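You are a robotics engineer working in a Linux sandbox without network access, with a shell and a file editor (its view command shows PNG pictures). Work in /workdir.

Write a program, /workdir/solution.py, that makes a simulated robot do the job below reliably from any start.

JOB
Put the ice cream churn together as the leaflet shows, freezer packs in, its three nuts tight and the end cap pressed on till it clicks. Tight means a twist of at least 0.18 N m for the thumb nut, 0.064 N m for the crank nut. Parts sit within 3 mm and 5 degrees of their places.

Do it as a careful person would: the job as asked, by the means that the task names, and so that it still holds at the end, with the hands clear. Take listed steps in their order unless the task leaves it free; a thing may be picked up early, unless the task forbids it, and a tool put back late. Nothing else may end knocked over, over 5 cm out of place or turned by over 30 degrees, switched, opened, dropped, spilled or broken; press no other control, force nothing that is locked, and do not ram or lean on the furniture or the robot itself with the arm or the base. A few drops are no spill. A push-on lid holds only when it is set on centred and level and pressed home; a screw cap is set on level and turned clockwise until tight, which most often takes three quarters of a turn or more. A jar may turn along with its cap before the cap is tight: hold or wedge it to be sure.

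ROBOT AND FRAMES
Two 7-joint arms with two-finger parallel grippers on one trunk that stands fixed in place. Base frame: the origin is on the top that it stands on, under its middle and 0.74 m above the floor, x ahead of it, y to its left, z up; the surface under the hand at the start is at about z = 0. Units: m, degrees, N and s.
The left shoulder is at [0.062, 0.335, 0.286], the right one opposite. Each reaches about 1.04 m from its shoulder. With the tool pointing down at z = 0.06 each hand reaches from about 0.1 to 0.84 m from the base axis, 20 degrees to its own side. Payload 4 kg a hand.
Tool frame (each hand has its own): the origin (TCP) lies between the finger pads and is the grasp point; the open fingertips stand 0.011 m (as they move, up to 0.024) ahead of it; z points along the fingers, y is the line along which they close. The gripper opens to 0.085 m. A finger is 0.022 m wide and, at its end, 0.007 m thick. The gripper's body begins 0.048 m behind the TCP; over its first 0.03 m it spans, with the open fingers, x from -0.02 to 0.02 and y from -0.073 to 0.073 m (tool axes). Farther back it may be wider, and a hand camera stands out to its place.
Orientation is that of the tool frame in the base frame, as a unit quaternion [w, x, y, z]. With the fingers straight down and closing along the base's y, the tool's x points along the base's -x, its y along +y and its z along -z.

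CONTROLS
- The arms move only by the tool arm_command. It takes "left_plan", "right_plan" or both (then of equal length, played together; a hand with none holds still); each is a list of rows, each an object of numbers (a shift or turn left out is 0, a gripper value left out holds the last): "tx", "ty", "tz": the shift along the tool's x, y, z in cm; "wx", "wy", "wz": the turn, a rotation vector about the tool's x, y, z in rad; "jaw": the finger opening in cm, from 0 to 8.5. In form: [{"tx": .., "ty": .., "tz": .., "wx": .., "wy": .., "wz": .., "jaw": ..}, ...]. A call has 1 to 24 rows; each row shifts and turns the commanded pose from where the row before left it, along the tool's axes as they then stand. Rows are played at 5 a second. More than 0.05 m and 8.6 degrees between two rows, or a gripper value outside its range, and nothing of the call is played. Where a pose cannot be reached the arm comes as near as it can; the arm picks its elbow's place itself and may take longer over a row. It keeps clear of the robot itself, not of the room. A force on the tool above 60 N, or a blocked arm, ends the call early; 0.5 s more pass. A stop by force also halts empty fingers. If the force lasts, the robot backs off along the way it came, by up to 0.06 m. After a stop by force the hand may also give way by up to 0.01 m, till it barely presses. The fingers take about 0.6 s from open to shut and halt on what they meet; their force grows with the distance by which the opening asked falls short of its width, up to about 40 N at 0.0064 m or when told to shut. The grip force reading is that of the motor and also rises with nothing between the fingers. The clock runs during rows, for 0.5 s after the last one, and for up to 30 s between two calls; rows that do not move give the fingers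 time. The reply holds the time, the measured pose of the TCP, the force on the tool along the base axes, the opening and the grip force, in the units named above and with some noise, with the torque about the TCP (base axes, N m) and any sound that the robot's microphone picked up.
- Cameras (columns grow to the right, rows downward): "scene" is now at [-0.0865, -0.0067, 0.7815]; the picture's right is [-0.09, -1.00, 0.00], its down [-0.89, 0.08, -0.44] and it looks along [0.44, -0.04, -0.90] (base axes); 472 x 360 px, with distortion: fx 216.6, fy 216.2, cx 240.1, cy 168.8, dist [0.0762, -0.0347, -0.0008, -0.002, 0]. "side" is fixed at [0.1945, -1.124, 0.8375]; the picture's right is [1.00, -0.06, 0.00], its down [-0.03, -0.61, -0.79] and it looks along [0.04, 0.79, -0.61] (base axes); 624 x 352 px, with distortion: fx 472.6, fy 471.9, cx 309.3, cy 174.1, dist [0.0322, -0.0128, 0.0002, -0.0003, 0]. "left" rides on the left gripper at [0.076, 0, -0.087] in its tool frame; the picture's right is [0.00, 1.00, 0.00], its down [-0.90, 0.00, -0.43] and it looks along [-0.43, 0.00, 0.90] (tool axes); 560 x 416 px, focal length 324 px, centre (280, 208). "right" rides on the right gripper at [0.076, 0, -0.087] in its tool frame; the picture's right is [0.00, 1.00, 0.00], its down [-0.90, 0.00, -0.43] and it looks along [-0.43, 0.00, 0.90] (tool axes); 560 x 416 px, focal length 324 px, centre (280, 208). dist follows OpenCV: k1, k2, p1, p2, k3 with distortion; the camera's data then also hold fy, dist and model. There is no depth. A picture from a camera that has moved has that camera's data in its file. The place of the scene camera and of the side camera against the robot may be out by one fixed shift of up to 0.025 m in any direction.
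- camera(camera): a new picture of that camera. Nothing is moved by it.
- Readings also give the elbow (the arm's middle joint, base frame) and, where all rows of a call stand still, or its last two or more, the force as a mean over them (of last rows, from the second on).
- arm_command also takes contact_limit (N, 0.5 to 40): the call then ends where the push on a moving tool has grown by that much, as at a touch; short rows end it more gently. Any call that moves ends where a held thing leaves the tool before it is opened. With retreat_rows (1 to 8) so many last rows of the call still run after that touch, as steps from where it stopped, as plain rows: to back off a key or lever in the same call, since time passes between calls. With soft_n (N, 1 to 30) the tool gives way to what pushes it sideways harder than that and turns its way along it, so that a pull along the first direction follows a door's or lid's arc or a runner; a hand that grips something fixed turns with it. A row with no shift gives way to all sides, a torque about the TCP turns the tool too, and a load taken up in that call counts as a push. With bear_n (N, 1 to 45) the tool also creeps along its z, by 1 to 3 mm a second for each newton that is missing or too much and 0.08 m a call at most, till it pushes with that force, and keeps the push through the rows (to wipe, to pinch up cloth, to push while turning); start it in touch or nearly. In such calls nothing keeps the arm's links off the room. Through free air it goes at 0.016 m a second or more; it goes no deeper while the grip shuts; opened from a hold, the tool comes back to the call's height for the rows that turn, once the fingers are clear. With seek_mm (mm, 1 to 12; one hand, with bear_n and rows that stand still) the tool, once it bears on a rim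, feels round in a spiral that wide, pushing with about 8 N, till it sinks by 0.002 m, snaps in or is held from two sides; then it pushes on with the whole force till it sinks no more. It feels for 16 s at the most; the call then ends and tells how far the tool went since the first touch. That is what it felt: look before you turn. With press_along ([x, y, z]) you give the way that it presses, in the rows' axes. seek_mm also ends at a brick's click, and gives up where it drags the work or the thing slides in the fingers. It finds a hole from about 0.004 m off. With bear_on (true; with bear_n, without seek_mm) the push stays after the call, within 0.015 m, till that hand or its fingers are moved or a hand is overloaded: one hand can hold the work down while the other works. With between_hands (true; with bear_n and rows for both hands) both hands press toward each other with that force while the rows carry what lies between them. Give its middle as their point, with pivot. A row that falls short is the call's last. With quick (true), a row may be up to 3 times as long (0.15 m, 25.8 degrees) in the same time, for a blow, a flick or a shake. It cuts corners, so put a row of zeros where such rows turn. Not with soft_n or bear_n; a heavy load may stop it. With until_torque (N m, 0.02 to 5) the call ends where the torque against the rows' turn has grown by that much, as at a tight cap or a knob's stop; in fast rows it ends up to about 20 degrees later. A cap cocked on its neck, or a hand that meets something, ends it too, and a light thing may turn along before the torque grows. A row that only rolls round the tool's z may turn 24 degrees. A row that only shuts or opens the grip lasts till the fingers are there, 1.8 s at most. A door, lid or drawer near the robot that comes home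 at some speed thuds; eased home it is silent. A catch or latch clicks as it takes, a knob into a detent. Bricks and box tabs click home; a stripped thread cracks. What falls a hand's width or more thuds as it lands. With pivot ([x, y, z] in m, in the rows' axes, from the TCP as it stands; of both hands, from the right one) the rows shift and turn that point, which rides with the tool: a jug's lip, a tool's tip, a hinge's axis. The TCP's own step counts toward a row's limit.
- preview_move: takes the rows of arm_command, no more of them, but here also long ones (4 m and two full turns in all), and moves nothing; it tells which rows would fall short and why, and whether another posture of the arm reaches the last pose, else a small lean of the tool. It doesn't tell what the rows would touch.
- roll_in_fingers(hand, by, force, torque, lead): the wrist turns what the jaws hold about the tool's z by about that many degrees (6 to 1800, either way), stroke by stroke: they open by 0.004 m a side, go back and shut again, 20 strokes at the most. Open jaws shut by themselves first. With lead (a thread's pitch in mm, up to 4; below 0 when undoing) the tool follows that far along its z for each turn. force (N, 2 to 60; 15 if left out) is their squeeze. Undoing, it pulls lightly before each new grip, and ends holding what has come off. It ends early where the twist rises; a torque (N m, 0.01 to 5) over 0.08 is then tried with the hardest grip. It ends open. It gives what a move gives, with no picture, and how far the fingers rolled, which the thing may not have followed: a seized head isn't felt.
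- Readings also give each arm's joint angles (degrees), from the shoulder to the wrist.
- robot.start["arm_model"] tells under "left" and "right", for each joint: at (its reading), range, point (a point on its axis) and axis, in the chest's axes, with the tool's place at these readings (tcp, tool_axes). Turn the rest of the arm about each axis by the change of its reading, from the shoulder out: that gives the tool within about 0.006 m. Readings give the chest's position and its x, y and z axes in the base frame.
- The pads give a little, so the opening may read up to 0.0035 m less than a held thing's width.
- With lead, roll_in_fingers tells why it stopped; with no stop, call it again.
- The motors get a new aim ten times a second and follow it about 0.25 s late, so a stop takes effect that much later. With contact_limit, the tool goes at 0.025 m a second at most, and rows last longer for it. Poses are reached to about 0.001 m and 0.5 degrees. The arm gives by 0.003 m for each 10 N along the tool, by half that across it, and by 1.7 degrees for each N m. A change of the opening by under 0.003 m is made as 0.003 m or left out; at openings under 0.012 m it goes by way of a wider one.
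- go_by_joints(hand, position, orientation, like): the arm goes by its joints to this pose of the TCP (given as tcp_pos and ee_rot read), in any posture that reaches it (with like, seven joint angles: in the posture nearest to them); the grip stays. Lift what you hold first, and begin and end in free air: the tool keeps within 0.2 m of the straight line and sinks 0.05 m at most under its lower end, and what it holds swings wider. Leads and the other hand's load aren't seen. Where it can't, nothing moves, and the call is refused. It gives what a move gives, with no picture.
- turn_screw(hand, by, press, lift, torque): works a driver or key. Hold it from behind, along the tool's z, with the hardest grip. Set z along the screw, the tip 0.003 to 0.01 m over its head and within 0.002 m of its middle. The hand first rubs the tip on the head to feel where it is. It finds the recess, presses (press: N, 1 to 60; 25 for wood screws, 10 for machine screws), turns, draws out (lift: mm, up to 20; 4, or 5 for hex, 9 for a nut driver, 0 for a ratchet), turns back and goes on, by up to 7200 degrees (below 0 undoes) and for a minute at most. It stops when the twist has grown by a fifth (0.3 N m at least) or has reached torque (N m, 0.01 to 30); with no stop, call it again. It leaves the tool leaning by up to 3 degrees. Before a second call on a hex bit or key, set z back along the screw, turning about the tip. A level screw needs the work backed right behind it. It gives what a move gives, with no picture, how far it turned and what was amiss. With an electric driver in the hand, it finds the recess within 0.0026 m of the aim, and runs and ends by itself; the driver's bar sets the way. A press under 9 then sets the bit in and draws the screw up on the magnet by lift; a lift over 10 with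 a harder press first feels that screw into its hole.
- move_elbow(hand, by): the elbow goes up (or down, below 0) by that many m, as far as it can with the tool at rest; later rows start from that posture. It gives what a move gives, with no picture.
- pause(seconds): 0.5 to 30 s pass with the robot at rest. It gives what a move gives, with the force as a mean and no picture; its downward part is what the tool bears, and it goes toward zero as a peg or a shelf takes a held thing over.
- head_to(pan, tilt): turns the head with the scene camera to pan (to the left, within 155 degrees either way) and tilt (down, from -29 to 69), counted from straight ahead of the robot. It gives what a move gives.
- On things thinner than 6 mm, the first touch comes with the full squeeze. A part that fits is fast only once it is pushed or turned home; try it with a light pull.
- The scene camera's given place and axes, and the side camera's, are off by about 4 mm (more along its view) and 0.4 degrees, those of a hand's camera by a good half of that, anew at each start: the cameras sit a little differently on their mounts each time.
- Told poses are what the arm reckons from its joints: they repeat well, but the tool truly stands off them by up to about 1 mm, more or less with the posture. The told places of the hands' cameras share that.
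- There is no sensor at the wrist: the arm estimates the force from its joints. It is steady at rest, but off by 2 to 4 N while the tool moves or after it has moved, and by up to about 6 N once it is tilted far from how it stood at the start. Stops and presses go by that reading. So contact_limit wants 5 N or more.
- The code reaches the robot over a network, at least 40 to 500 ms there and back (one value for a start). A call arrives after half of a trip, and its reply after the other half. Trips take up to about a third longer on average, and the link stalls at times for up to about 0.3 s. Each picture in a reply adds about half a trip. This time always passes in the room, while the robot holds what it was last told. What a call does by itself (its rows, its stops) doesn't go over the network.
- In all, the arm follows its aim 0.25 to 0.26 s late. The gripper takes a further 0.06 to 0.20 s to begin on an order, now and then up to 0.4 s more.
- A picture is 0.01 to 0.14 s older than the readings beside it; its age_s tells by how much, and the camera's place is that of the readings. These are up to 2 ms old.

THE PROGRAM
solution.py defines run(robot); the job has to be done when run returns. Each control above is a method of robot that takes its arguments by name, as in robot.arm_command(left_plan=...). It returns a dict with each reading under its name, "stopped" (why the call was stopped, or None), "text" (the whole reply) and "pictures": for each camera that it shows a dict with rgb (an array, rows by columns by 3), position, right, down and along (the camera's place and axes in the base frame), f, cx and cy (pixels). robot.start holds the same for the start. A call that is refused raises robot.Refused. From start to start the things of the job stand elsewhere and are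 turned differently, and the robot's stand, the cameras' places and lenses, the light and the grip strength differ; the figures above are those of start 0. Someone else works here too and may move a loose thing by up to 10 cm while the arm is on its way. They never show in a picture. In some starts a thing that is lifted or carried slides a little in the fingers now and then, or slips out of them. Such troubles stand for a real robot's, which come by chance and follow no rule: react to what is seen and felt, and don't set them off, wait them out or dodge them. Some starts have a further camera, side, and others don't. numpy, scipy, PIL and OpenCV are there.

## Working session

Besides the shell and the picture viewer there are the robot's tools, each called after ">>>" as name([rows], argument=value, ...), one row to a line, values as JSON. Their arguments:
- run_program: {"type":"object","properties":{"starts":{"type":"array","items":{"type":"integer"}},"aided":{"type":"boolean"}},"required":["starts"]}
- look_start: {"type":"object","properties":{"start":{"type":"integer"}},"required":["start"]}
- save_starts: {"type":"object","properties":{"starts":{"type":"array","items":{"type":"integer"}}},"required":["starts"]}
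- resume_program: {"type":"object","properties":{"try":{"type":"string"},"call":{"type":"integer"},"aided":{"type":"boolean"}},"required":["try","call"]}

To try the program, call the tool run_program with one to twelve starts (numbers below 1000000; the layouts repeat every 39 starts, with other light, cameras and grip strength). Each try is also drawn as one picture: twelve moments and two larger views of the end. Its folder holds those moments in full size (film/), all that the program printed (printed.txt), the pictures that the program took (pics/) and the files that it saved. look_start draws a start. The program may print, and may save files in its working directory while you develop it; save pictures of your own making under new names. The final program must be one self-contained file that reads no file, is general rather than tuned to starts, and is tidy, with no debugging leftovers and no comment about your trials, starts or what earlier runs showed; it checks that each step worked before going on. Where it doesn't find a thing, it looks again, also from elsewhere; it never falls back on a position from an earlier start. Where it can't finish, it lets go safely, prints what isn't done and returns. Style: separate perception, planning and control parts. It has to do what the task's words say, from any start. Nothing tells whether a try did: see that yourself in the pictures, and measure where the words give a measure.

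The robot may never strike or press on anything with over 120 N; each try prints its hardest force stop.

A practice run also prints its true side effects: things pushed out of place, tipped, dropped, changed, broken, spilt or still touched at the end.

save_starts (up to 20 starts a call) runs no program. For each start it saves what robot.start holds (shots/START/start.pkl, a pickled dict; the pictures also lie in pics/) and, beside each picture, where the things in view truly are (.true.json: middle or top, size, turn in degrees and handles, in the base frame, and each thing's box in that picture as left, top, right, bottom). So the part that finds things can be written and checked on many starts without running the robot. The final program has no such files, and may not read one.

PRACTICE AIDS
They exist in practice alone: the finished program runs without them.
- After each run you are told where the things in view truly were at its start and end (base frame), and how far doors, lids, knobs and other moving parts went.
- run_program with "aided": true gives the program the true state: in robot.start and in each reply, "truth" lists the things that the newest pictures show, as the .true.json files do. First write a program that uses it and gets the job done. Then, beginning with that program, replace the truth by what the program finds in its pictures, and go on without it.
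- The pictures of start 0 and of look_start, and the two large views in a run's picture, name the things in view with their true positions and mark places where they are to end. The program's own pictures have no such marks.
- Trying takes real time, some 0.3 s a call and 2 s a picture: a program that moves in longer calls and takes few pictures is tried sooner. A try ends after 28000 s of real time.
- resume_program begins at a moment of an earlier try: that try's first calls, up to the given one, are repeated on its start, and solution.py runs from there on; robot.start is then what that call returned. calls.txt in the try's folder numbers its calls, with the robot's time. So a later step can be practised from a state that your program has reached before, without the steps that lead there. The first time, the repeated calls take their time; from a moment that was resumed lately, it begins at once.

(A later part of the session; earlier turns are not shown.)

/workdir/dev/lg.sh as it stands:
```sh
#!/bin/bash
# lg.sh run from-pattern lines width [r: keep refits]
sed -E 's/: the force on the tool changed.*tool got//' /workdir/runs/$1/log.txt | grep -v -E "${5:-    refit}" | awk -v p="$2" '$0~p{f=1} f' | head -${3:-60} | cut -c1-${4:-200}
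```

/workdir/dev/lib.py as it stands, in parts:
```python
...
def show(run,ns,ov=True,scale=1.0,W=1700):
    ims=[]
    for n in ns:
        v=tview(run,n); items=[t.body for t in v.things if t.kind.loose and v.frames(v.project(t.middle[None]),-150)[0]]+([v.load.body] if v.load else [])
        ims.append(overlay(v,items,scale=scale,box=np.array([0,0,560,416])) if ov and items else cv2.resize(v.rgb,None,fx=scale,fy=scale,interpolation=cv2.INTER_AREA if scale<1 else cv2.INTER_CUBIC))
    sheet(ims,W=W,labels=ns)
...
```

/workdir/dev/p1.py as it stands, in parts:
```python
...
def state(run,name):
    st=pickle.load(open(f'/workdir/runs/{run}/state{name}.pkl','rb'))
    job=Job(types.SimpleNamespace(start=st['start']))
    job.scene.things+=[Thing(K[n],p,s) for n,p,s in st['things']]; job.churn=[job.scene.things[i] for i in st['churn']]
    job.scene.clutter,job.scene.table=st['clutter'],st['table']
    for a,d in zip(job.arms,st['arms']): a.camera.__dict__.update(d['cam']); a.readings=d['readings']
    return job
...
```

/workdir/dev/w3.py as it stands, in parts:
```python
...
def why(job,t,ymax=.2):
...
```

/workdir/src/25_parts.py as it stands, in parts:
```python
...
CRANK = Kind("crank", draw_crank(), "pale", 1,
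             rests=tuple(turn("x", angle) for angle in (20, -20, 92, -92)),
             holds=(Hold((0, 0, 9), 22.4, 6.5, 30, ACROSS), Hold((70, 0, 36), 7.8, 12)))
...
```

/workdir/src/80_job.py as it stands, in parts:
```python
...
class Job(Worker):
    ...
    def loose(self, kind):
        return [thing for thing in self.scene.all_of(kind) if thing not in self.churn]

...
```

View /workdir/tmp/m.png

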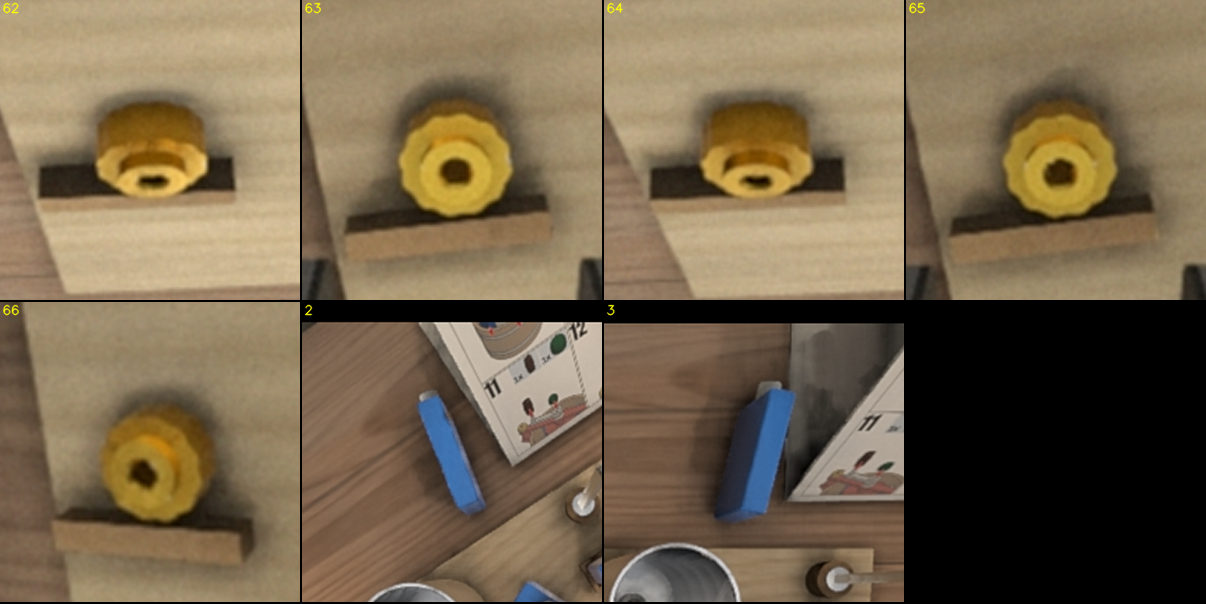

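```bash
cd /workdir; for f in runs/01[347]_start*/log.txt; do grep -H -B3 -A3 "slipped out" $f | grep -E "slipped|found|grip |left the tool" | sed -E 's/runs\///; s/\/log.txt//; s/: the held thing.*//; s/\{.*F \[[^]]*\]//' | cut -c1-120; done | head -70; dev/lg.sh 017_start33 "== step 12" 14 170 "refit"; sed -n 1,60p src/10_geometry.py | grep -n "^def "; grep -n "^def \|^class " src/10_geometry.py src/30_fit.py src/35_mount.py src/40_find.py | cut -d: -f3- | tr '\n' ' '
```

```text
013_start0-  # 251 go_b r   stopped (right hand)
013_start0:  TROUBLE 251 v52 the end cap slipped out of the fingers
013_start0-  found v56 end cap [283.1 -626.7 9.1] tilt 90.2 0.552
013_start0-  grip 271 w 17.5 [-0.2 -0.5 0.1][0.0 0.1 0.1]
013_start0-  # 275 arm_ r   stopped in row 3 (right hand)
013_start0:  TROUBLE 275 v59 the end cap slipped out of the fingers
013_start0-  found v63 end cap [302.5 -606.1 9.1] tilt 91.6 0.653
013_start0-  REFUSED go_by_joints it found no way there; nothing moved
013_start0-  TROUBLE 298 v65 the right arm refused a move: it found no way there; nothing moved
013_start0-  # 299 arm_ r   stopped in row 4 (right hand)
013_start0:  TROUBLE 299 v65 the end cap slipped out of the fingers
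013_start0-  found v69 end cap [303.4 -612.2 9.1] tilt 90.1 0.625
013_start0-  TROUBLE 323 v71 the right arm refused a move: it found no way there; nothing moved
013_start0:  TROUBLE 329 v72 the end cap slipped out of the fingers
013_start11-  # 264 arm_ l   stopped in row 9 (left hand)
013_start11:  TROUBLE 264 v53 the end cap slipped out of the fingers
013_start11-  found v57 end cap [571.7 500.1 7.2] tilt 6.14e-05 0.526
013_start19-  grip 141 w 24 [0.8 0.1 -0.3][0.4 0.3 -0.3]
013_start19-  # 143 go_b l   heard: thud, thud|stopped (left hand)
013_start19:  TROUBLE 143 v34 the crank grip slipped out of the fingers
013_start19-  found v38 crank grip [450.7 -28.1 19.6] tilt 91.7 0.756
013_start19-== step 6 crank grip call 152 t 295 real 486 rss 204
013_start2-  # 43 arm_ l   stopped in row 19 (left hand)
013_start2:  TROUBLE 43 v14 the can slipped out of the fingers
013_start5-  # 256 arm_ r   stopped in row 3 (right hand)
013_start5:  TROUBLE 256 v52 the end cap slipped out of the fingers
013_start5-  found v56 end cap [368.5 -216.4 16.8] tilt 91.4 0.62
013_start6-  # 241 arm_ r   stopped in row 9 (right hand)
013_start6:  TROUBLE 241 v51 the end cap slipped out of the fingers
013_start6-  found v55 end cap [374.7 -535.4 17.0] tilt 91.8 0.633
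014_start11-  grip 254 w 16.7 [-0.1 0.4 0.7][0.4 0.1 -0.2]
014_start11-  # 256 go_b r   stopped (right hand)
014_start11:  TROUBLE 256 v46 the freezer pack slipped out of the fingers
014_start11-  found v50 freezer pack [530.7 -143.8 54.8] tilt 0.000558 0.659
014_start13-  grip 242 w 16.8 [0.3 -0.3 0.9][0.0 -0.1 -0.3]
014_start13-  # 243 arm_ r   stopped in row 4 (right hand)
014_start13:  TROUBLE 243 v45 the freezer pack slipped out of the fingers
014_start13-  found v49 freezer pack [590.7 -693.0 27.0] tilt 90.1 0.708
014_start13-  grip 284 w 16.8 [-0.2 -0.4 0.3][-0.1 -0.1 0.1]
014_start13-  # 285 arm_ r   stopped in row 4 (right hand)
014_start13:  TROUBLE 285 v55 the freezer pack slipped out of the fingers
014_start13-  found v59 freezer pack [553.4 -615.7 27.0] tilt 90 0.7
014_start17-  grip 228 w 16.8 [0.1 -0.0 0.2][-0.1 -0.5 -0.1]
014_start17-  # 229 arm_ r   stopped in row 6 (right hand)
014_start17:  TROUBLE 229 v44 the freezer pack slipped out of the fingers
014_start17-  found v48 freezer pack [388.9 61.5 10.0] tilt 89.6 0.779
014_start6-  grip 132 w 26.9 [-0.6 0.0 -0.2][0.1 0.1 0.3]
014_start6-  # 133 arm_ r   stopped in row 4 (right hand)
014_start6:  TROUBLE 133 v29 the lid slipped out of the fingers
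014_start6-  found v33 lid [210.1 150.5 19.0] tilt 5.57e-05 0.933
014_start8-  grip 139 w 27.6 [0.1 -0.4 -0.4][-0.2 0.2 -0.3]
014_start8-  # 140 arm_ r   stopped in row 4 (right hand)
014_start8:  TROUBLE 140 v30 the lid slipped out of the fingers
014_start8-  found v33 lid [81.6 188.7 11.0] tilt 6.68e-05 0.936
014_start8-  grip 160 w 26.8 [-0.3 -0.3 0.8][-0.0 0.1 0.0]
014_start8-  # 161 arm_ r   stopped in row 6 (right hand)
014_start8:  TROUBLE 161 v34 the lid slipped out of the fingers
014_start8-  found v37 lid [80.2 189.6 11.0] tilt 6.15e-05 0.93
014_start8-  grip 224 w 16.8 [0.4 0.4 1.7][0.0 -0.2 0.4]
014_start8-  # 225 arm_ r   stopped in row 4 (right hand)
014_start8:  TROUBLE 225 v44 the freezer pack slipped out of the fingers
014_start8-  found v48 freezer pack [281.8 158.4 62.8] tilt 0.000111 0.503
017_start23-  grip 291 w 25.1 [0.3 -0.5 0.1][-0.2 0.4 -0.2]
017_start23-  # 293 go_b l   stopped (left hand)
017_start23:  TROUBLE 293 v49 the thumb nut slipped out of the fingers
017_start23-  found v53 thumb nut [374.5 295.5 15.0] tilt 1.82e-05 0.884
017_start23-  grip 336 w 25.8 [0.1 -0.2 1.0][-0.2 0.4 0.1]
017_start23-  # 338 go_b r   stopped (right hand)
017_start23:  TROUBLE 338 v61 the thumb nut slipped out of the fingers
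017_start23-  found v65 thumb nut [293.1 277.3 15.0] tilt 2.7e-06 0.896
== step 12 thumb nut call 242 t 469 real 764 rss 203
  plan left [284.5 550.2 15.0] pitch 0 hold 0 cost 0.692 final 0.3s
  update v46 thumb nut True [0.1 0.4 0.0][-0.0 -0.0 0.0] tilt 4.51e-05 score 0.864
  plan left [284.6 550.5 15.0] pitch 0 hold 0 cost 0.629 final 0.2s
  close left w 25.3
  grip 250 w 25.3 [0.1 0.1 0.3][0.2 0.1 -0.0]
  inhand v47 [-0.7 0.0 1.0][-0.0 -0.5 0.0] sup 0.674 142
  # 258 arm_ l {'contact_limit': 7} F [0.1 1.5 0.4]  stopped in row 6 (left hand)
  lower True short 2.97 [-0.1 -0.3 3.0][0.3 0.4 0.0]
  # 259 roll l {'by': 540, 'force': 15, 'torque': 0.22, 'lead': 1.0} F [1.0 1.7 0.0]  heard: thud|fingers rolled: 350.0|strokes: 3|stopped: the grip shut on nothing
  roll (350 False) True [-0.4 1.9 -3.8][0.4 -0.5 9.5] z 185 t 536
  TROUBLE 259 v47 the thumb nut has fallen off
  # 260 arm_ l {'contact_limit': 7} F [0.3 -0.1 1.0]  stopped in row 3 (left hand)
  found v51 thumb nut [303.6 -19.7 11.5] tilt 2.13 0.82
7:def shift(x=0.0, y=0.0, z=0.0):
13:def turn(axis, degrees):
22:def make_pose(rotation, position):
28:def nudge(step):
33:def step_of(pose):
38:def inverse(pose):
42:def apply(pose, points):
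46:def raised(pose, height):
50:def metres(pose):
55:def unit(vectors):
59:def wrap(degrees, period=360.0):
def shift(x=0.0, y=0.0, z=0.0): def turn(axis, degrees): def make_pose(rotation, position): def nudge(step): def step_of(pose): def inverse(pose): def apply(pose, points): def raised(pose, height): def metres(pose): def unit(vectors): def wrap(degrees, period=360.0): def bearing(vector): def heading_vector(degrees): def angle_between(a, b): def tilt_of(pose): def gap(a, b): def swing(a, b): def levelled(pose): def yaw_of(pose): def blend(a, b, share): def thinned(points, cell): class Shape: def sample_segments(segments, spacing): class View: class Contours: def softened(strength): def search_step(strength, jacobian, spread, random): def nearest_edges(strength, expected, tolerance): def freedom(slide, lift, lean, spin, axis=UP): class Fit: def fit_shape(shape, pose, views, spread, blockers=(), search=True, rounds=2): def pad_lines(opening): def camera_pose(picture): class HandCamera: def ramp(values, start, end): def neutral(a, b): def tones(rgb): def table_tint(views): def colour_map(view, colour): def fill_hulls(size, outlines): def silhouette(view, hulls, grow=0): def hulls_of(shape, pose): class Grid: class Evidence: class Thing: def attitudes(kind): def lowest(shape, pose): def set_on(shape, pose, level): def guess_poses(kind, evidence, spot, level): 
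```

```bash
cd /workdir; for f in runs/01[4-7]_start*/log.txt; do awk -v f=$(echo $f | cut -d/ -f2) '/== step/{k=$4" "$5} /inhand/{ih=$0} /lower /{ if (k ~ /nut/) {lw=$0; getline; if ($0 !~ /roll \(/) getline; print f, k, "|", ih, "|", lw, "|", $0}}' $f; done | sed -E 's/ +/ /g; s/inhand v[0-9]+//; s/lower//' | cut -c1-190 | head -40; cd dev; export OMP_NUM_THREADS=1; python - <<'E'
from lib import *
show('017_start33',[47],scale=2.0)
E
```

```text
014_start10 thumb nut |  [-0.2 0.0 0.5][0.0 0.1 -0.0] sup 0.78 149 |  True short 5.49 [-0.0 0.2 5.5][0.4 0.1 -0.0] | roll (540 False) True [0.0 -0.4 -1.1][-0.6 1.6 -179.7] z 190 t 653
014_start11 thumb nut |  [-0.4 -0.0 0.3][-0.0 0.9 -0.0] sup 0.799 147 |  True short 5.43 [-0.8 0.6 5.4][0.2 0.2 0.0] | roll (540 False) True [-0.8 -0.1 -1.6][-2.9 1.6 -180.0] z 189 t 788
014_start13 thumb nut |  [0.2 -0.0 0.3][-0.1 0.1 -0.0] sup 0.748 151 |  True short 5.54 [0.2 0.4 5.5][0.1 -0.2 0.0] | roll (540 False) True [-0.2 -0.6 -1.8][-0.4 -0.6 179.5] z 188 t 1.03e+03
014_start13 thumb nut |  [-1.0 0.0 0.8][-0.0 -0.5 0.0] sup 0.751 149 |  True short 6.42 [0.2 -0.4 6.4][-0.1 0.2 -0.0] | roll (540 False) True [0.1 0.0 -1.9][-0.6 -0.5 -179.9] z 188 t 1.33e+0
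014_start14 thumb nut |  [-1.2 0.0 0.8][0.0 -1.1 -0.0] sup 0.761 140 |  True short 8.56 [-0.6 1.0 8.6][-0.0 0.0 -0.0] | roll (540 False) True [0.2 -0.3 -0.6][-1.4 3.7 179.0] z 193 t 596
014_start14 thumb nut |  [-1.0 -0.0 0.2][-0.0 0.0 0.0] sup 0.81 139 |  False short 9.65 [-0.5 0.6 9.6][-0.2 -0.0 -0.0] | refit v62 tub [-0.5 1.3 0.0][-0.0 0.0 -0.2] sup 0.624 276
014_start14 thumb nut |  [-1.0 -0.0 0.2][-0.0 0.0 0.0] sup 0.81 139 |  False short 12.3 [0.1 -0.1 12.3][0.1 -0.1 0.0] | press 9 False [-0.7 4.4 -4.9][-0.1 0.3 -0.1]
014_start14 thumb nut |  [-1.0 -0.0 0.2][-0.0 0.0 0.0] sup 0.81 139 |  True short 7.39 [-0.7 4.2 7.4][0.0 0.1 -0.0] | roll (540 False) True [0.3 -0.3 -1.9][0.4 -0.3 0.5] z 188 t 887
014_start17 thumb nut |  [-0.6 0.0 0.6][-0.0 -0.3 0.0] sup 0.795 148 |  True short 8.54 [-0.4 0.9 8.5][-0.1 -0.2 0.0] | roll (540 False) True [0.2 0.0 -0.2][-0.2 0.4 -0.2] z 193 t 793
014_start17 thumb nut |  [-0.7 0.1 0.3][0.0 -0.1 -0.0] sup 0.783 138 |  False short 10.1 [0.4 -0.7 10.1][-0.2 0.4 -0.0] | # 375 go_b l {} F [-1.4 -0.5 -0.4] stops so far: 1
014_start18 thumb nut |  [-1.3 0.0 1.0][-0.0 -0.8 -0.0] sup 0.772 142 |  False short 8.95 [-0.3 -0.3 8.9][0.0 -0.0 -0.0] | refit v52 tub [-0.2 0.4 -0.0][0.0 0.0 0.1] sup 0.66 292
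014_start18 thumb nut |  [-1.3 0.0 1.0][-0.0 -0.8 -0.0] sup 0.772 142 |  True short 8.36 [-0.7 -0.5 8.4][0.0 -0.1 -0.0] | roll (540 False) True [-1.1 -1.2 -0.4][0.3 -0.0 -0.7] z 194 t 684
014_start18 thumb nut |  [-1.2 -0.0 0.8][-0.0 -1.0 0.0] sup 0.788 145 |  False short 23.8 [-0.9 -0.4 23.8][-0.3 -0.1 0.0] | refit v63 tub [-7.1 0.8 0.0][-0.0 -0.0 1.2] sup 0.469 217
014_start2 thumb nut |  [-1.1 0.1 0.7][-0.1 -0.5 -0.0] sup 0.801 132 |  True short 3.68 [-0.8 -0.1 3.7][-0.3 -0.1 -0.0] | roll (540 False) True [-0.8 0.0 -0.9][-1.1 0.9 179.9] z 188 t 607
014_start20 thumb nut |  [-0.4 0.0 0.8][0.0 -0.6 -0.0] sup 0.754 150 |  True short 4.7 [-0.2 0.6 4.7][0.1 -0.0 0.0] | roll (540 False) True [-0.1 0.2 -2.5][-0.3 -0.3 0.3] z 188 t 672
014_start20 thumb nut |  [-1.4 0.1 1.0][0.0 -0.3 -0.0] sup 0.757 146 |  False short 14.1 [-0.5 0.1 14.1][0.4 0.1 0.0] | refit v61 tub [1.3 3.8 0.0][0.0 -0.0 0.3] sup 0.592 146
014_start20 thumb nut |  [-1.4 0.1 1.0][0.0 -0.3 -0.0] sup 0.757 146 |  False short 17.9 [-1.0 -0.7 17.9][-0.1 0.1 -0.0] | press 9 False [-1.0 -5.4 -7.9][0.1 -0.5 0.6]
014_start20 thumb nut |  [-1.4 0.1 1.0][0.0 -0.3 -0.0] sup 0.757 146 |  False short 10 [-1.7 -6.1 10.0][-0.3 -0.4 -0.0] | refit v62 tub [0.4 0.5 -0.0][0.0 -0.0 0.9] sup 0.449 293
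014_start3 thumb nut |  [-0.6 0.0 0.3][0.1 -0.0 -0.0] sup 0.703 146 |  True short 5.36 [-0.6 0.7 5.4][-0.0 -0.0 0.0] | roll (540 False) True [-0.3 0.0 -1.2][0.4 -0.2 -0.1] z 188 t 701
014_start6 thumb nut |  [-0.5 0.0 1.8][-0.0 -0.1 -0.0] sup 0.776 143 |  True short 4.3 [0.3 -0.6 4.3][-0.1 0.2 0.0] | roll (540 False) True [0.4 0.1 -1.6][-0.9 -0.9 -179.3] z 190 t 570
014_start6 thumb nut |  [-0.7 0.0 1.2][-0.0 -0.4 0.0] sup 0.781 143 |  True short 6.54 [0.1 -0.6 6.5][0.2 -0.1 -0.0] | roll (540 False) True [-0.3 -1.0 -0.3][1.0 3.1 -179.8] z 189 t 808
014_start8 thumb nut |  [-0.1 -0.1 -0.3][-0.0 -0.5 0.0] sup 0.761 138 |  True short 4.67 [-0.2 -0.5 4.7][0.2 -0.1 -0.0] | roll (540 False) True [0.0 1.3 -2.5][0.6 1.6 -179.3] z 186 t 703
014_start8 thumb nut |  [-0.1 0.0 0.1][-0.0 0.0 0.0] sup 0.767 140 |  True short -1.61 [0.5 -1.4 -1.6][-0.0 -0.2 -0.0] | roll (200 False) True [-5.0 -2.4 -2.8][0.0 -0.4 -20.6] z 188 t 1.21e+
017_start23 thumb nut |  [0.2 0.0 0.2][-0.0 0.1 0.0] sup 0.782 153 |  True short 5.72 [-0.2 -0.4 5.7][-0.1 0.3 -0.0] | roll (540 False) True [0.4 0.2 -2.0][0.6 -0.1 179.9] z 188 t 751
017_start25 thumb nut |  [-0.9 0.1 0.6][-0.0 -0.8 0.0] sup 0.769 140 |  True short 8.64 [-0.3 0.4 8.6][0.2 0.1 0.0] | roll (540 False) True [-0.2 -0.8 -1.3][-0.2 -0.7 -0.5] z 192 t 642
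017_start25 thumb nut |  [-0.4 0.0 0.2][-0.0 -0.8 0.0] sup 0.732 150 |  True short 4.86 [-0.2 -0.0 4.9][0.4 -0.0 0.0] | roll (540 False) True [0.5 -0.5 -1.4][-0.8 0.4 0.1] z 188 t 928
017_start25 crank nut |  [0.5 0.0 -0.8][0.0 -0.2 -0.0] sup 0.776 177 |  True short 6.56 [1.1 -0.3 6.6][-0.2 0.0 0.0] | roll (540 False) True [0.5 0.6 -0.8][1.1 0.7 -0.1] z 218 t 1.33e+03
017_start27 thumb nut |  [-1.1 0.1 -0.1][0.0 -0.4 0.0] sup 0.8 146 |  True short 6 [-0.4 -0.3 6.0][-0.0 0.2 0.0] | roll (540 False) True [-0.4 0.0 -1.1][-0.2 -0.4 -0.5] z 190 t 566
017_start27 thumb nut |  [-0.8 0.1 -0.3][-0.0 -0.2 -0.0] sup 0.785 147 |  True short 6.11 [-0.5 0.2 6.1][-0.1 -0.1 -0.0] | roll (540 False) True [0.4 0.9 -0.5][0.3 0.8 -0.0] z 190 t 822
017_start27 crank nut |  [-1.0 -0.1 -0.2][0.1 -0.2 0.0] sup 0.7 167 |  True short 6.77 [0.4 0.6 6.8][0.3 -0.2 -0.0] | roll (540 False) True [-0.6 -1.0 -2.0][-0.0 0.4 0.4] z 216 t 1.29e+03
017_start33 thumb nut |  [-0.7 0.0 1.0][-0.0 -0.5 0.0] sup 0.674 142 |  True short 2.97 [-0.1 -0.3 3.0][0.3 0.4 0.0] | roll (350 False) True [-0.4 1.9 -3.8][0.4 -0.5 9.5] z 185 t 536
017_start33 thumb nut |  [-0.4 0.0 0.5][0.0 -0.2 0.0] sup 0.748 143 |  True short 5.43 [-0.0 0.3 5.4][0.1 -0.0 0.0] | roll (540 False) True [0.3 0.2 -1.9][0.5 -0.6 -180.0] z 188 t 649
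017_start34 thumb nut |  [-1.3 0.0 0.7][0.0 -0.4 0.0] sup 0.791 139 |  True short 4.66 [-0.9 0.8 4.7][0.1 0.3 0.0] | roll (540 False) True [-0.6 0.2 -2.1][-0.7 -0.6 0.0] z 188 t 569
017_start34 thumb nut |  [-1.2 -0.0 0.8][0.0 -0.2 -0.0] sup 0.82 143 |  True short 3.48 [0.2 -0.0 3.5][-0.1 -0.1 0.0] | roll (540 False) True [-0.5 1.1 -1.4][0.8 0.3 179.2] z 187 t 829
017_start35 thumb nut |  [-1.3 -0.0 0.7][-0.0 0.1 0.0] sup 0.795 141 |  True short 8.66 [-0.2 -0.0 8.7][0.1 0.1 0.0] | roll (540 False) True [-1.8 1.5 -0.9][0.5 -0.5 -0.2] z 193 t 554
017_start35 thumb nut |  [-1.1 -0.0 0.4][0.0 0.3 0.0] sup 0.735 154 |  True short 8.46 [0.0 0.5 8.5][0.2 0.2 0.0] | roll (540 False) True [0.5 1.3 -0.2][-0.1 -0.3 -0.7] z 193 t 808
017_start35 crank nut |  [0.1 -0.0 -0.8][-0.0 -0.1 -0.0] sup 0.806 172 |  True short 7.2 [-0.3 0.5 7.2][0.3 -0.1 0.0] | roll (540 False) True [-0.9 0.5 -0.9][-0.4 -0.2 0.2] z 218 t 1.19e+03
```

View /workdir/tmp/m.png

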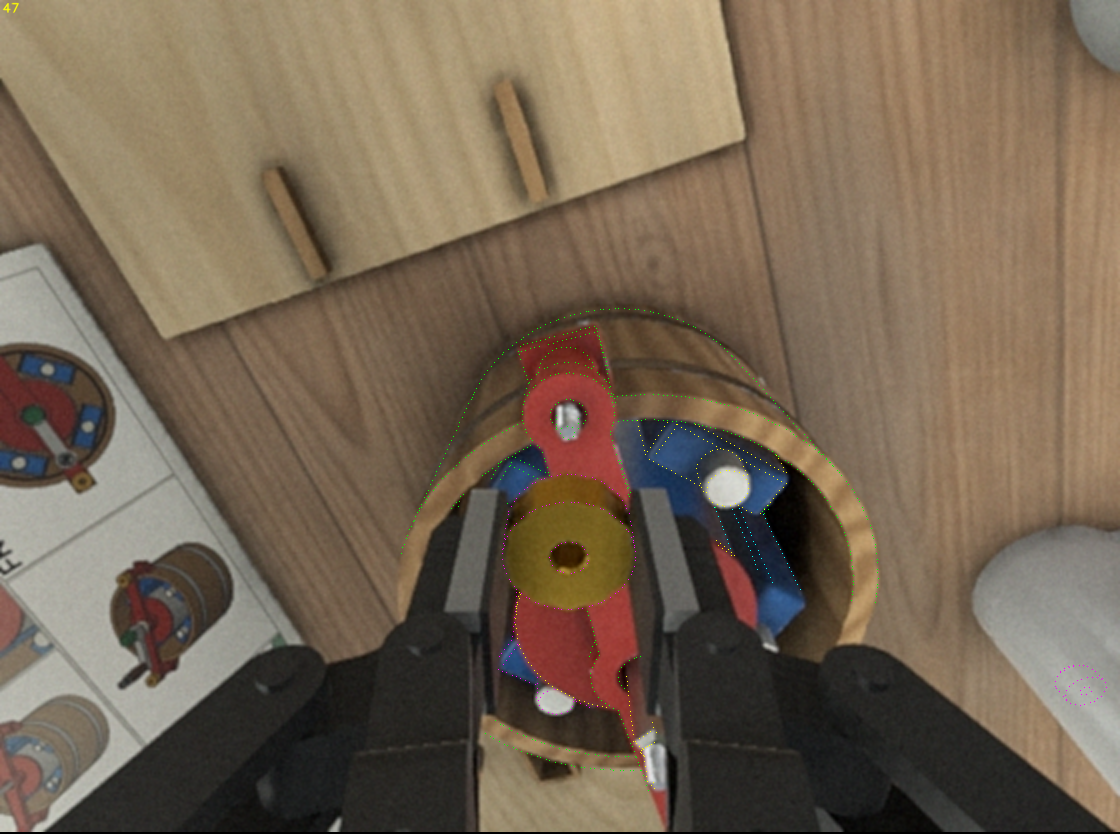

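```bash
cd /workdir; for f in runs/013_start*/log.txt; do awk -v f=$(echo $f | cut -d/ -f2) '/== step/{k=$4" "$5} k ~ /end cap/ && /press|lower|bear_n|pull|measure/ {print f, $0}' $f; done | sed -E 's/ +/ /g; s/stops so far[^|]*//; s/hardest.*//' | cut -c1-140 | head -50; cd dev; export OMP_NUM_THREADS=1; python - <<'E'
from w3 import *
job=state('017_start34','15rr'); t=job.loose(CRANK)[0]; why(job,t)
print(job.arms[0].kinematics.low,job.arms[0].kinematics.high,job.arms[0].kinematics.signs)
E
```

```text
013_start0 lower True short -0.665 [0.8 -1.0 -0.7][0.2 0.2 -0.0]
013_start0 # 245 arm_ r {'bear_n': 20} F [2.5 -9.3 19.0] heard: snap
013_start0 press 20 False [2.8 -1.3 -5.2][0.1 -0.6 0.2]
013_start0 press 32 False [1.8 -0.8 -3.9][0.2 -0.2 -0.1]
013_start0 press 45 False [0.9 -0.5 -1.5][0.3 -0.2 -0.1]
013_start0 # 251 go_b r {} F [-0.1 0.3 4.4] stopped (right hand): the held thing left the tool; the commanded pose is now the measured one
013_start0 # 275 arm_ r {'contact_limit': 7} F [0.7 0.9 0.1] stopped in row 3 (right hand): the held thing left the tool; the commanded pose
013_start0 # 299 arm_ r {} F [3.4 -2.1 -2.1] stopped in row 4 (right hand): the held thing left the tool; the commanded pose is now the meas
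013_start11 lower True short -0.724 [0.5 1.2 -0.7][0.0 -0.1 0.0]
013_start11 press 20 False [1.6 2.3 -5.1][0.2 -0.5 0.1]
013_start11 press 32 False [1.1 0.5 -3.6][-0.4 -0.3 0.1]
013_start11 press 45 False [1.8 0.7 -1.0][-0.2 -0.3 -0.0]
013_start11 lower True short -1.16 [0.9 0.8 -1.2][0.1 -0.1 -0.0]
013_start11 press 20 False [1.1 2.6 -5.6][0.4 -0.5 0.2]
013_start11 # 260 arm_ l {'bear_n': 32} F [2.2 12.5 34.1] heard: snap
013_start11 press 32 False [1.9 0.3 -4.3][-0.6 -0.4 -0.1]
013_start11 press 45 False [1.6 0.7 -1.0][-0.2 -0.3 0.0]
013_start11 # 264 arm_ l {} F [-0.3 -1.4 0.7] stopped in row 9 (left hand): the held thing left the tool; the commanded pose is now the meas
013_start3 lower True short 4.96 [0.0 0.8 5.0][-0.1 -0.0 0.0]
013_start3 press 20 False [2.5 0.6 -7.0][0.5 -0.3 0.1]
013_start3 press 32 False [1.2 2.1 -12.4][0.4 0.2 0.1]
013_start3 press 45 False [0.9 0.1 -0.4][0.3 0.1 -0.1]
013_start3 lower True short 4.25 [0.8 0.4 4.2][-0.2 0.1 0.0]
013_start3 press 20 False [1.8 1.3 -9.0][0.3 -0.3 -0.0]
013_start3 press 32 False [1.3 -0.1 -0.8][0.5 0.1 -0.1]
013_start3 press 45 False [0.8 0.2 -0.4][0.3 0.1 0.0]
013_start3 lower True short 3.56 [0.7 0.9 3.6][-0.1 -0.1 0.0]
013_start3 press 20 False [1.8 0.4 -8.0][0.2 -0.1 0.1]
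013_start3 press 32 False [-2.6 -1.5 -56.7][-0.2 0.2 0.0]
013_start3 press 45 False [3.2 1.4 -7.2][0.1 -0.9 0.0]
013_start3 lower True short 6.08 [-0.2 0.7 6.1][0.0 -0.0 0.0]
013_start3 press 20 False [-0.1 1.5 -14.8][0.2 0.3 -0.2]
013_start3 press 32 False [1.1 1.3 -4.2][0.9 0.6 -0.0]
013_start3 press 45 False [-0.2 1.4 -0.8][0.2 0.1 -0.0]
013_start5 lower True short -0.655 [-0.4 1.0 -0.7][0.2 -0.2 0.0]
013_start5 # 248 arm_ r {'bear_n': 20} F [0.6 4.4 19.4] heard: snap
013_start5 press 20 False [0.4 3.1 -5.8][0.3 -0.1 0.1]
013_start5 press 32 False [1.0 2.3 -2.2][0.8 -0.3 0.0]
013_start5 press 45 False [0.1 0.2 -2.2][0.0 0.0 0.0]
013_start5 # 256 arm_ r {} F [0.5 1.2 0.4] stopped in row 3 (right hand): the held thing left the tool; the commanded pose is now the measur
013_start6 lower True short -1.49 [-0.1 -0.6 -1.5][0.1 -0.2 -0.0]
013_start6 # 236 arm_ r {'bear_n': 20} F [-0.7 -6.4 18.9] heard: snap
013_start6 press 20 False [1.6 -1.9 -6.0][-0.8 -0.2 -0.1]
013_start6 press 32 False [2.1 -0.1 -4.4][0.5 -0.9 -0.1]
013_start6 press 45 False [1.8 0.3 -0.4][0.1 -0.4 -0.1]
013_start6 # 241 arm_ r {} F [-0.6 1.7 0.1] stopped in row 9 (right hand): the held thing left the tool; the commanded pose is now the measu
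left 1 0 38 slope 55 [1, 1, 1] arm 52 floor -17.9 hand [-23, -25, -25, -22] own 3
left 1 0 45 slope 48 [1, 1, 1] arm 51 floor -8.9 hand [-19, -24, -20, -9] own 3
left 1 0 52 slope 41 [1, 1, 1] arm 50 floor -8.5 hand [-17, -18, -5, -4] own 3
left 1 0 60 slope 33 [1, 1, 1] arm 50 floor -7.7 hand [-2, 1, 4, 4] own 3
left 1 0 75 slope 19 [1, 1, 1] arm 49 floor -5.7 hand [18, 21, 25, 27] own 4
left 1 0 90 slope 5 [1, 1, 1] arm 52 floor -3.2 hand [21, 24, 30, 30] own 4
left 1 165 -38 slope 56 [1, 1, 1] arm 50 floor -10.3 hand [-31, -25, -25, -25] own 2
left 1 165 -45 slope 49 [1, 1, 1] arm 49 floor -10.1 hand [-17, -11, -7, -16] own 2
left 1 165 -52 slope 43 [1, 1, 1] arm 49 floor -9.7 hand [1, 1, -3, -4] own 2
left 1 165 -60 slope 35 [1, 1, 1] arm 49 floor -9.0 hand [15, 11, 9, 9] own 2
left 1 165 -75 slope 21 [1, 1, 1] arm 49 floor -7.0 hand [20, 23, 30, 30] own 2
left 1 165 -90 slope 12 [1, 1, 1] arm 51 floor -4.6 hand [22, 24, 30, 30] own 3
left 1 180 -38 slope 55 [1, 1, 1] arm 52 floor -9.1 hand [-14, -14, -13, -4] own 3
left 1 180 -45 slope 48 [1, 1, 1] arm 51 floor -8.9 hand [4, 4, 3, 0] own 3
left 1 180 -52 slope 41 [1, 1, 1] arm 50 floor -8.5 hand [10, 16, 8, 8] own 3
left 1 180 -60 slope 33 [1, 1, 1] arm 50 floor -7.7 hand [13, 18, 21, 24] own 3
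left 1 180 -75 slope 19 [1, 1, 1] arm 49 floor -5.7 hand [18, 21, 25, 30] own 4
left 1 180 -90 slope 5 [1, 1, 1] arm 52 floor -3.2 hand [21, 24, 30, 30] own 4
left 1 345 60 slope 35 [1, 1, 1] arm 49 floor -9.0 hand [-17, -6, -9, -13] own 2
left 1 345 75 slope 21 [1, 1, 1] arm 49 floor -7.0 hand [13, 13, 13, 14] own 2
right 1 0 38 slope 55 [1, 1, 1] arm 52 floor -17.9 hand [-23, -25, -25, -22] own 3
right 1 0 45 slope 48 [1, 1, 1] arm 51 floor -8.9 hand [-19, -24, -20, -9] own 3
right 1 0 52 slope 41 [1, 1, 1] arm 50 floor -8.5 hand [-17, -18, -5, -4] own 3
right 1 0 60 slope 33 [1, 1, 1] arm 50 floor -7.7 hand [-2, 1, 4, 4] own 3
right 1 0 75 slope 19 [1, 1, 1] arm 53 floor -5.7 hand [18, 21, 25, 27] own 4
right 1 0 90 slope 5 [1, 1, 1] arm 55 floor -3.2 hand [21, 24, 30, 30] own 4
right 1 165 -90 slope 12 [1, 1, 1] arm 58 floor -4.6 hand [22, 24, 30, 30] own 3
right 1 180 -38 slope 55 [1, 1, 1] arm 52 floor -9.1 hand [-14, -14, -13, -4] own 3
right 1 180 -45 slope 48 [1, 1, 1] arm 51 floor -8.9 hand [4, 4, 3, 0] own 3
right 1 180 -52 slope 41 [1, 1, 1] arm 50 floor -8.5 hand [10, 16, 8, 8] own 3
right 1 180 -60 slope 33 [1, 1, 1] arm 50 floor -7.7 hand [13, 18, 21, 24] own 3
right 1 180 -75 slope 19 [1, 1, 1] arm 53 floor -5.7 hand [18, 21, 25, 30] own 4
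right 1 180 -90 slope 5 [1, 1, 1] arm 55 floor -3.2 hand [21, 24, 30, 30] own 4
right 1 345 38 slope 56 [1, 1, 1] arm 51 floor -20.7 hand [-25, -25, -25, -22] own 4
right 1 345 45 slope 49 [1, 1, 1] arm 50 floor -10.1 hand [-25, -25, -22, -20] own 2
right 1 345 52 slope 43 [1, 1, 1] arm 51 floor -9.7 hand [-23, -21, -11, -19] own 2
right 1 345 60 slope 35 [1, 1, 1] arm 52 floor -9.0 hand [-17, -6, -9, -13] own 2
right 1 345 75 slope 21 [1, 1, 1] arm 54 floor -7.0 hand [13, 13, 13, 14] own 2
right 1 345 90 slope 12 [1, 1, 1] arm 58 floor -4.6 hand [22, 23, 26, 30] own 3
[-169. -120. -169.    6. -169. -113. -165.] [169. 120. 169. 141. 169. 113. 165.] [np.float64(-1.0), np.float64(1.0), np.float64(1.0), np.float64(1.0), np.float64(1.0), np.float64(1.0), np.float64(1.0)]
```

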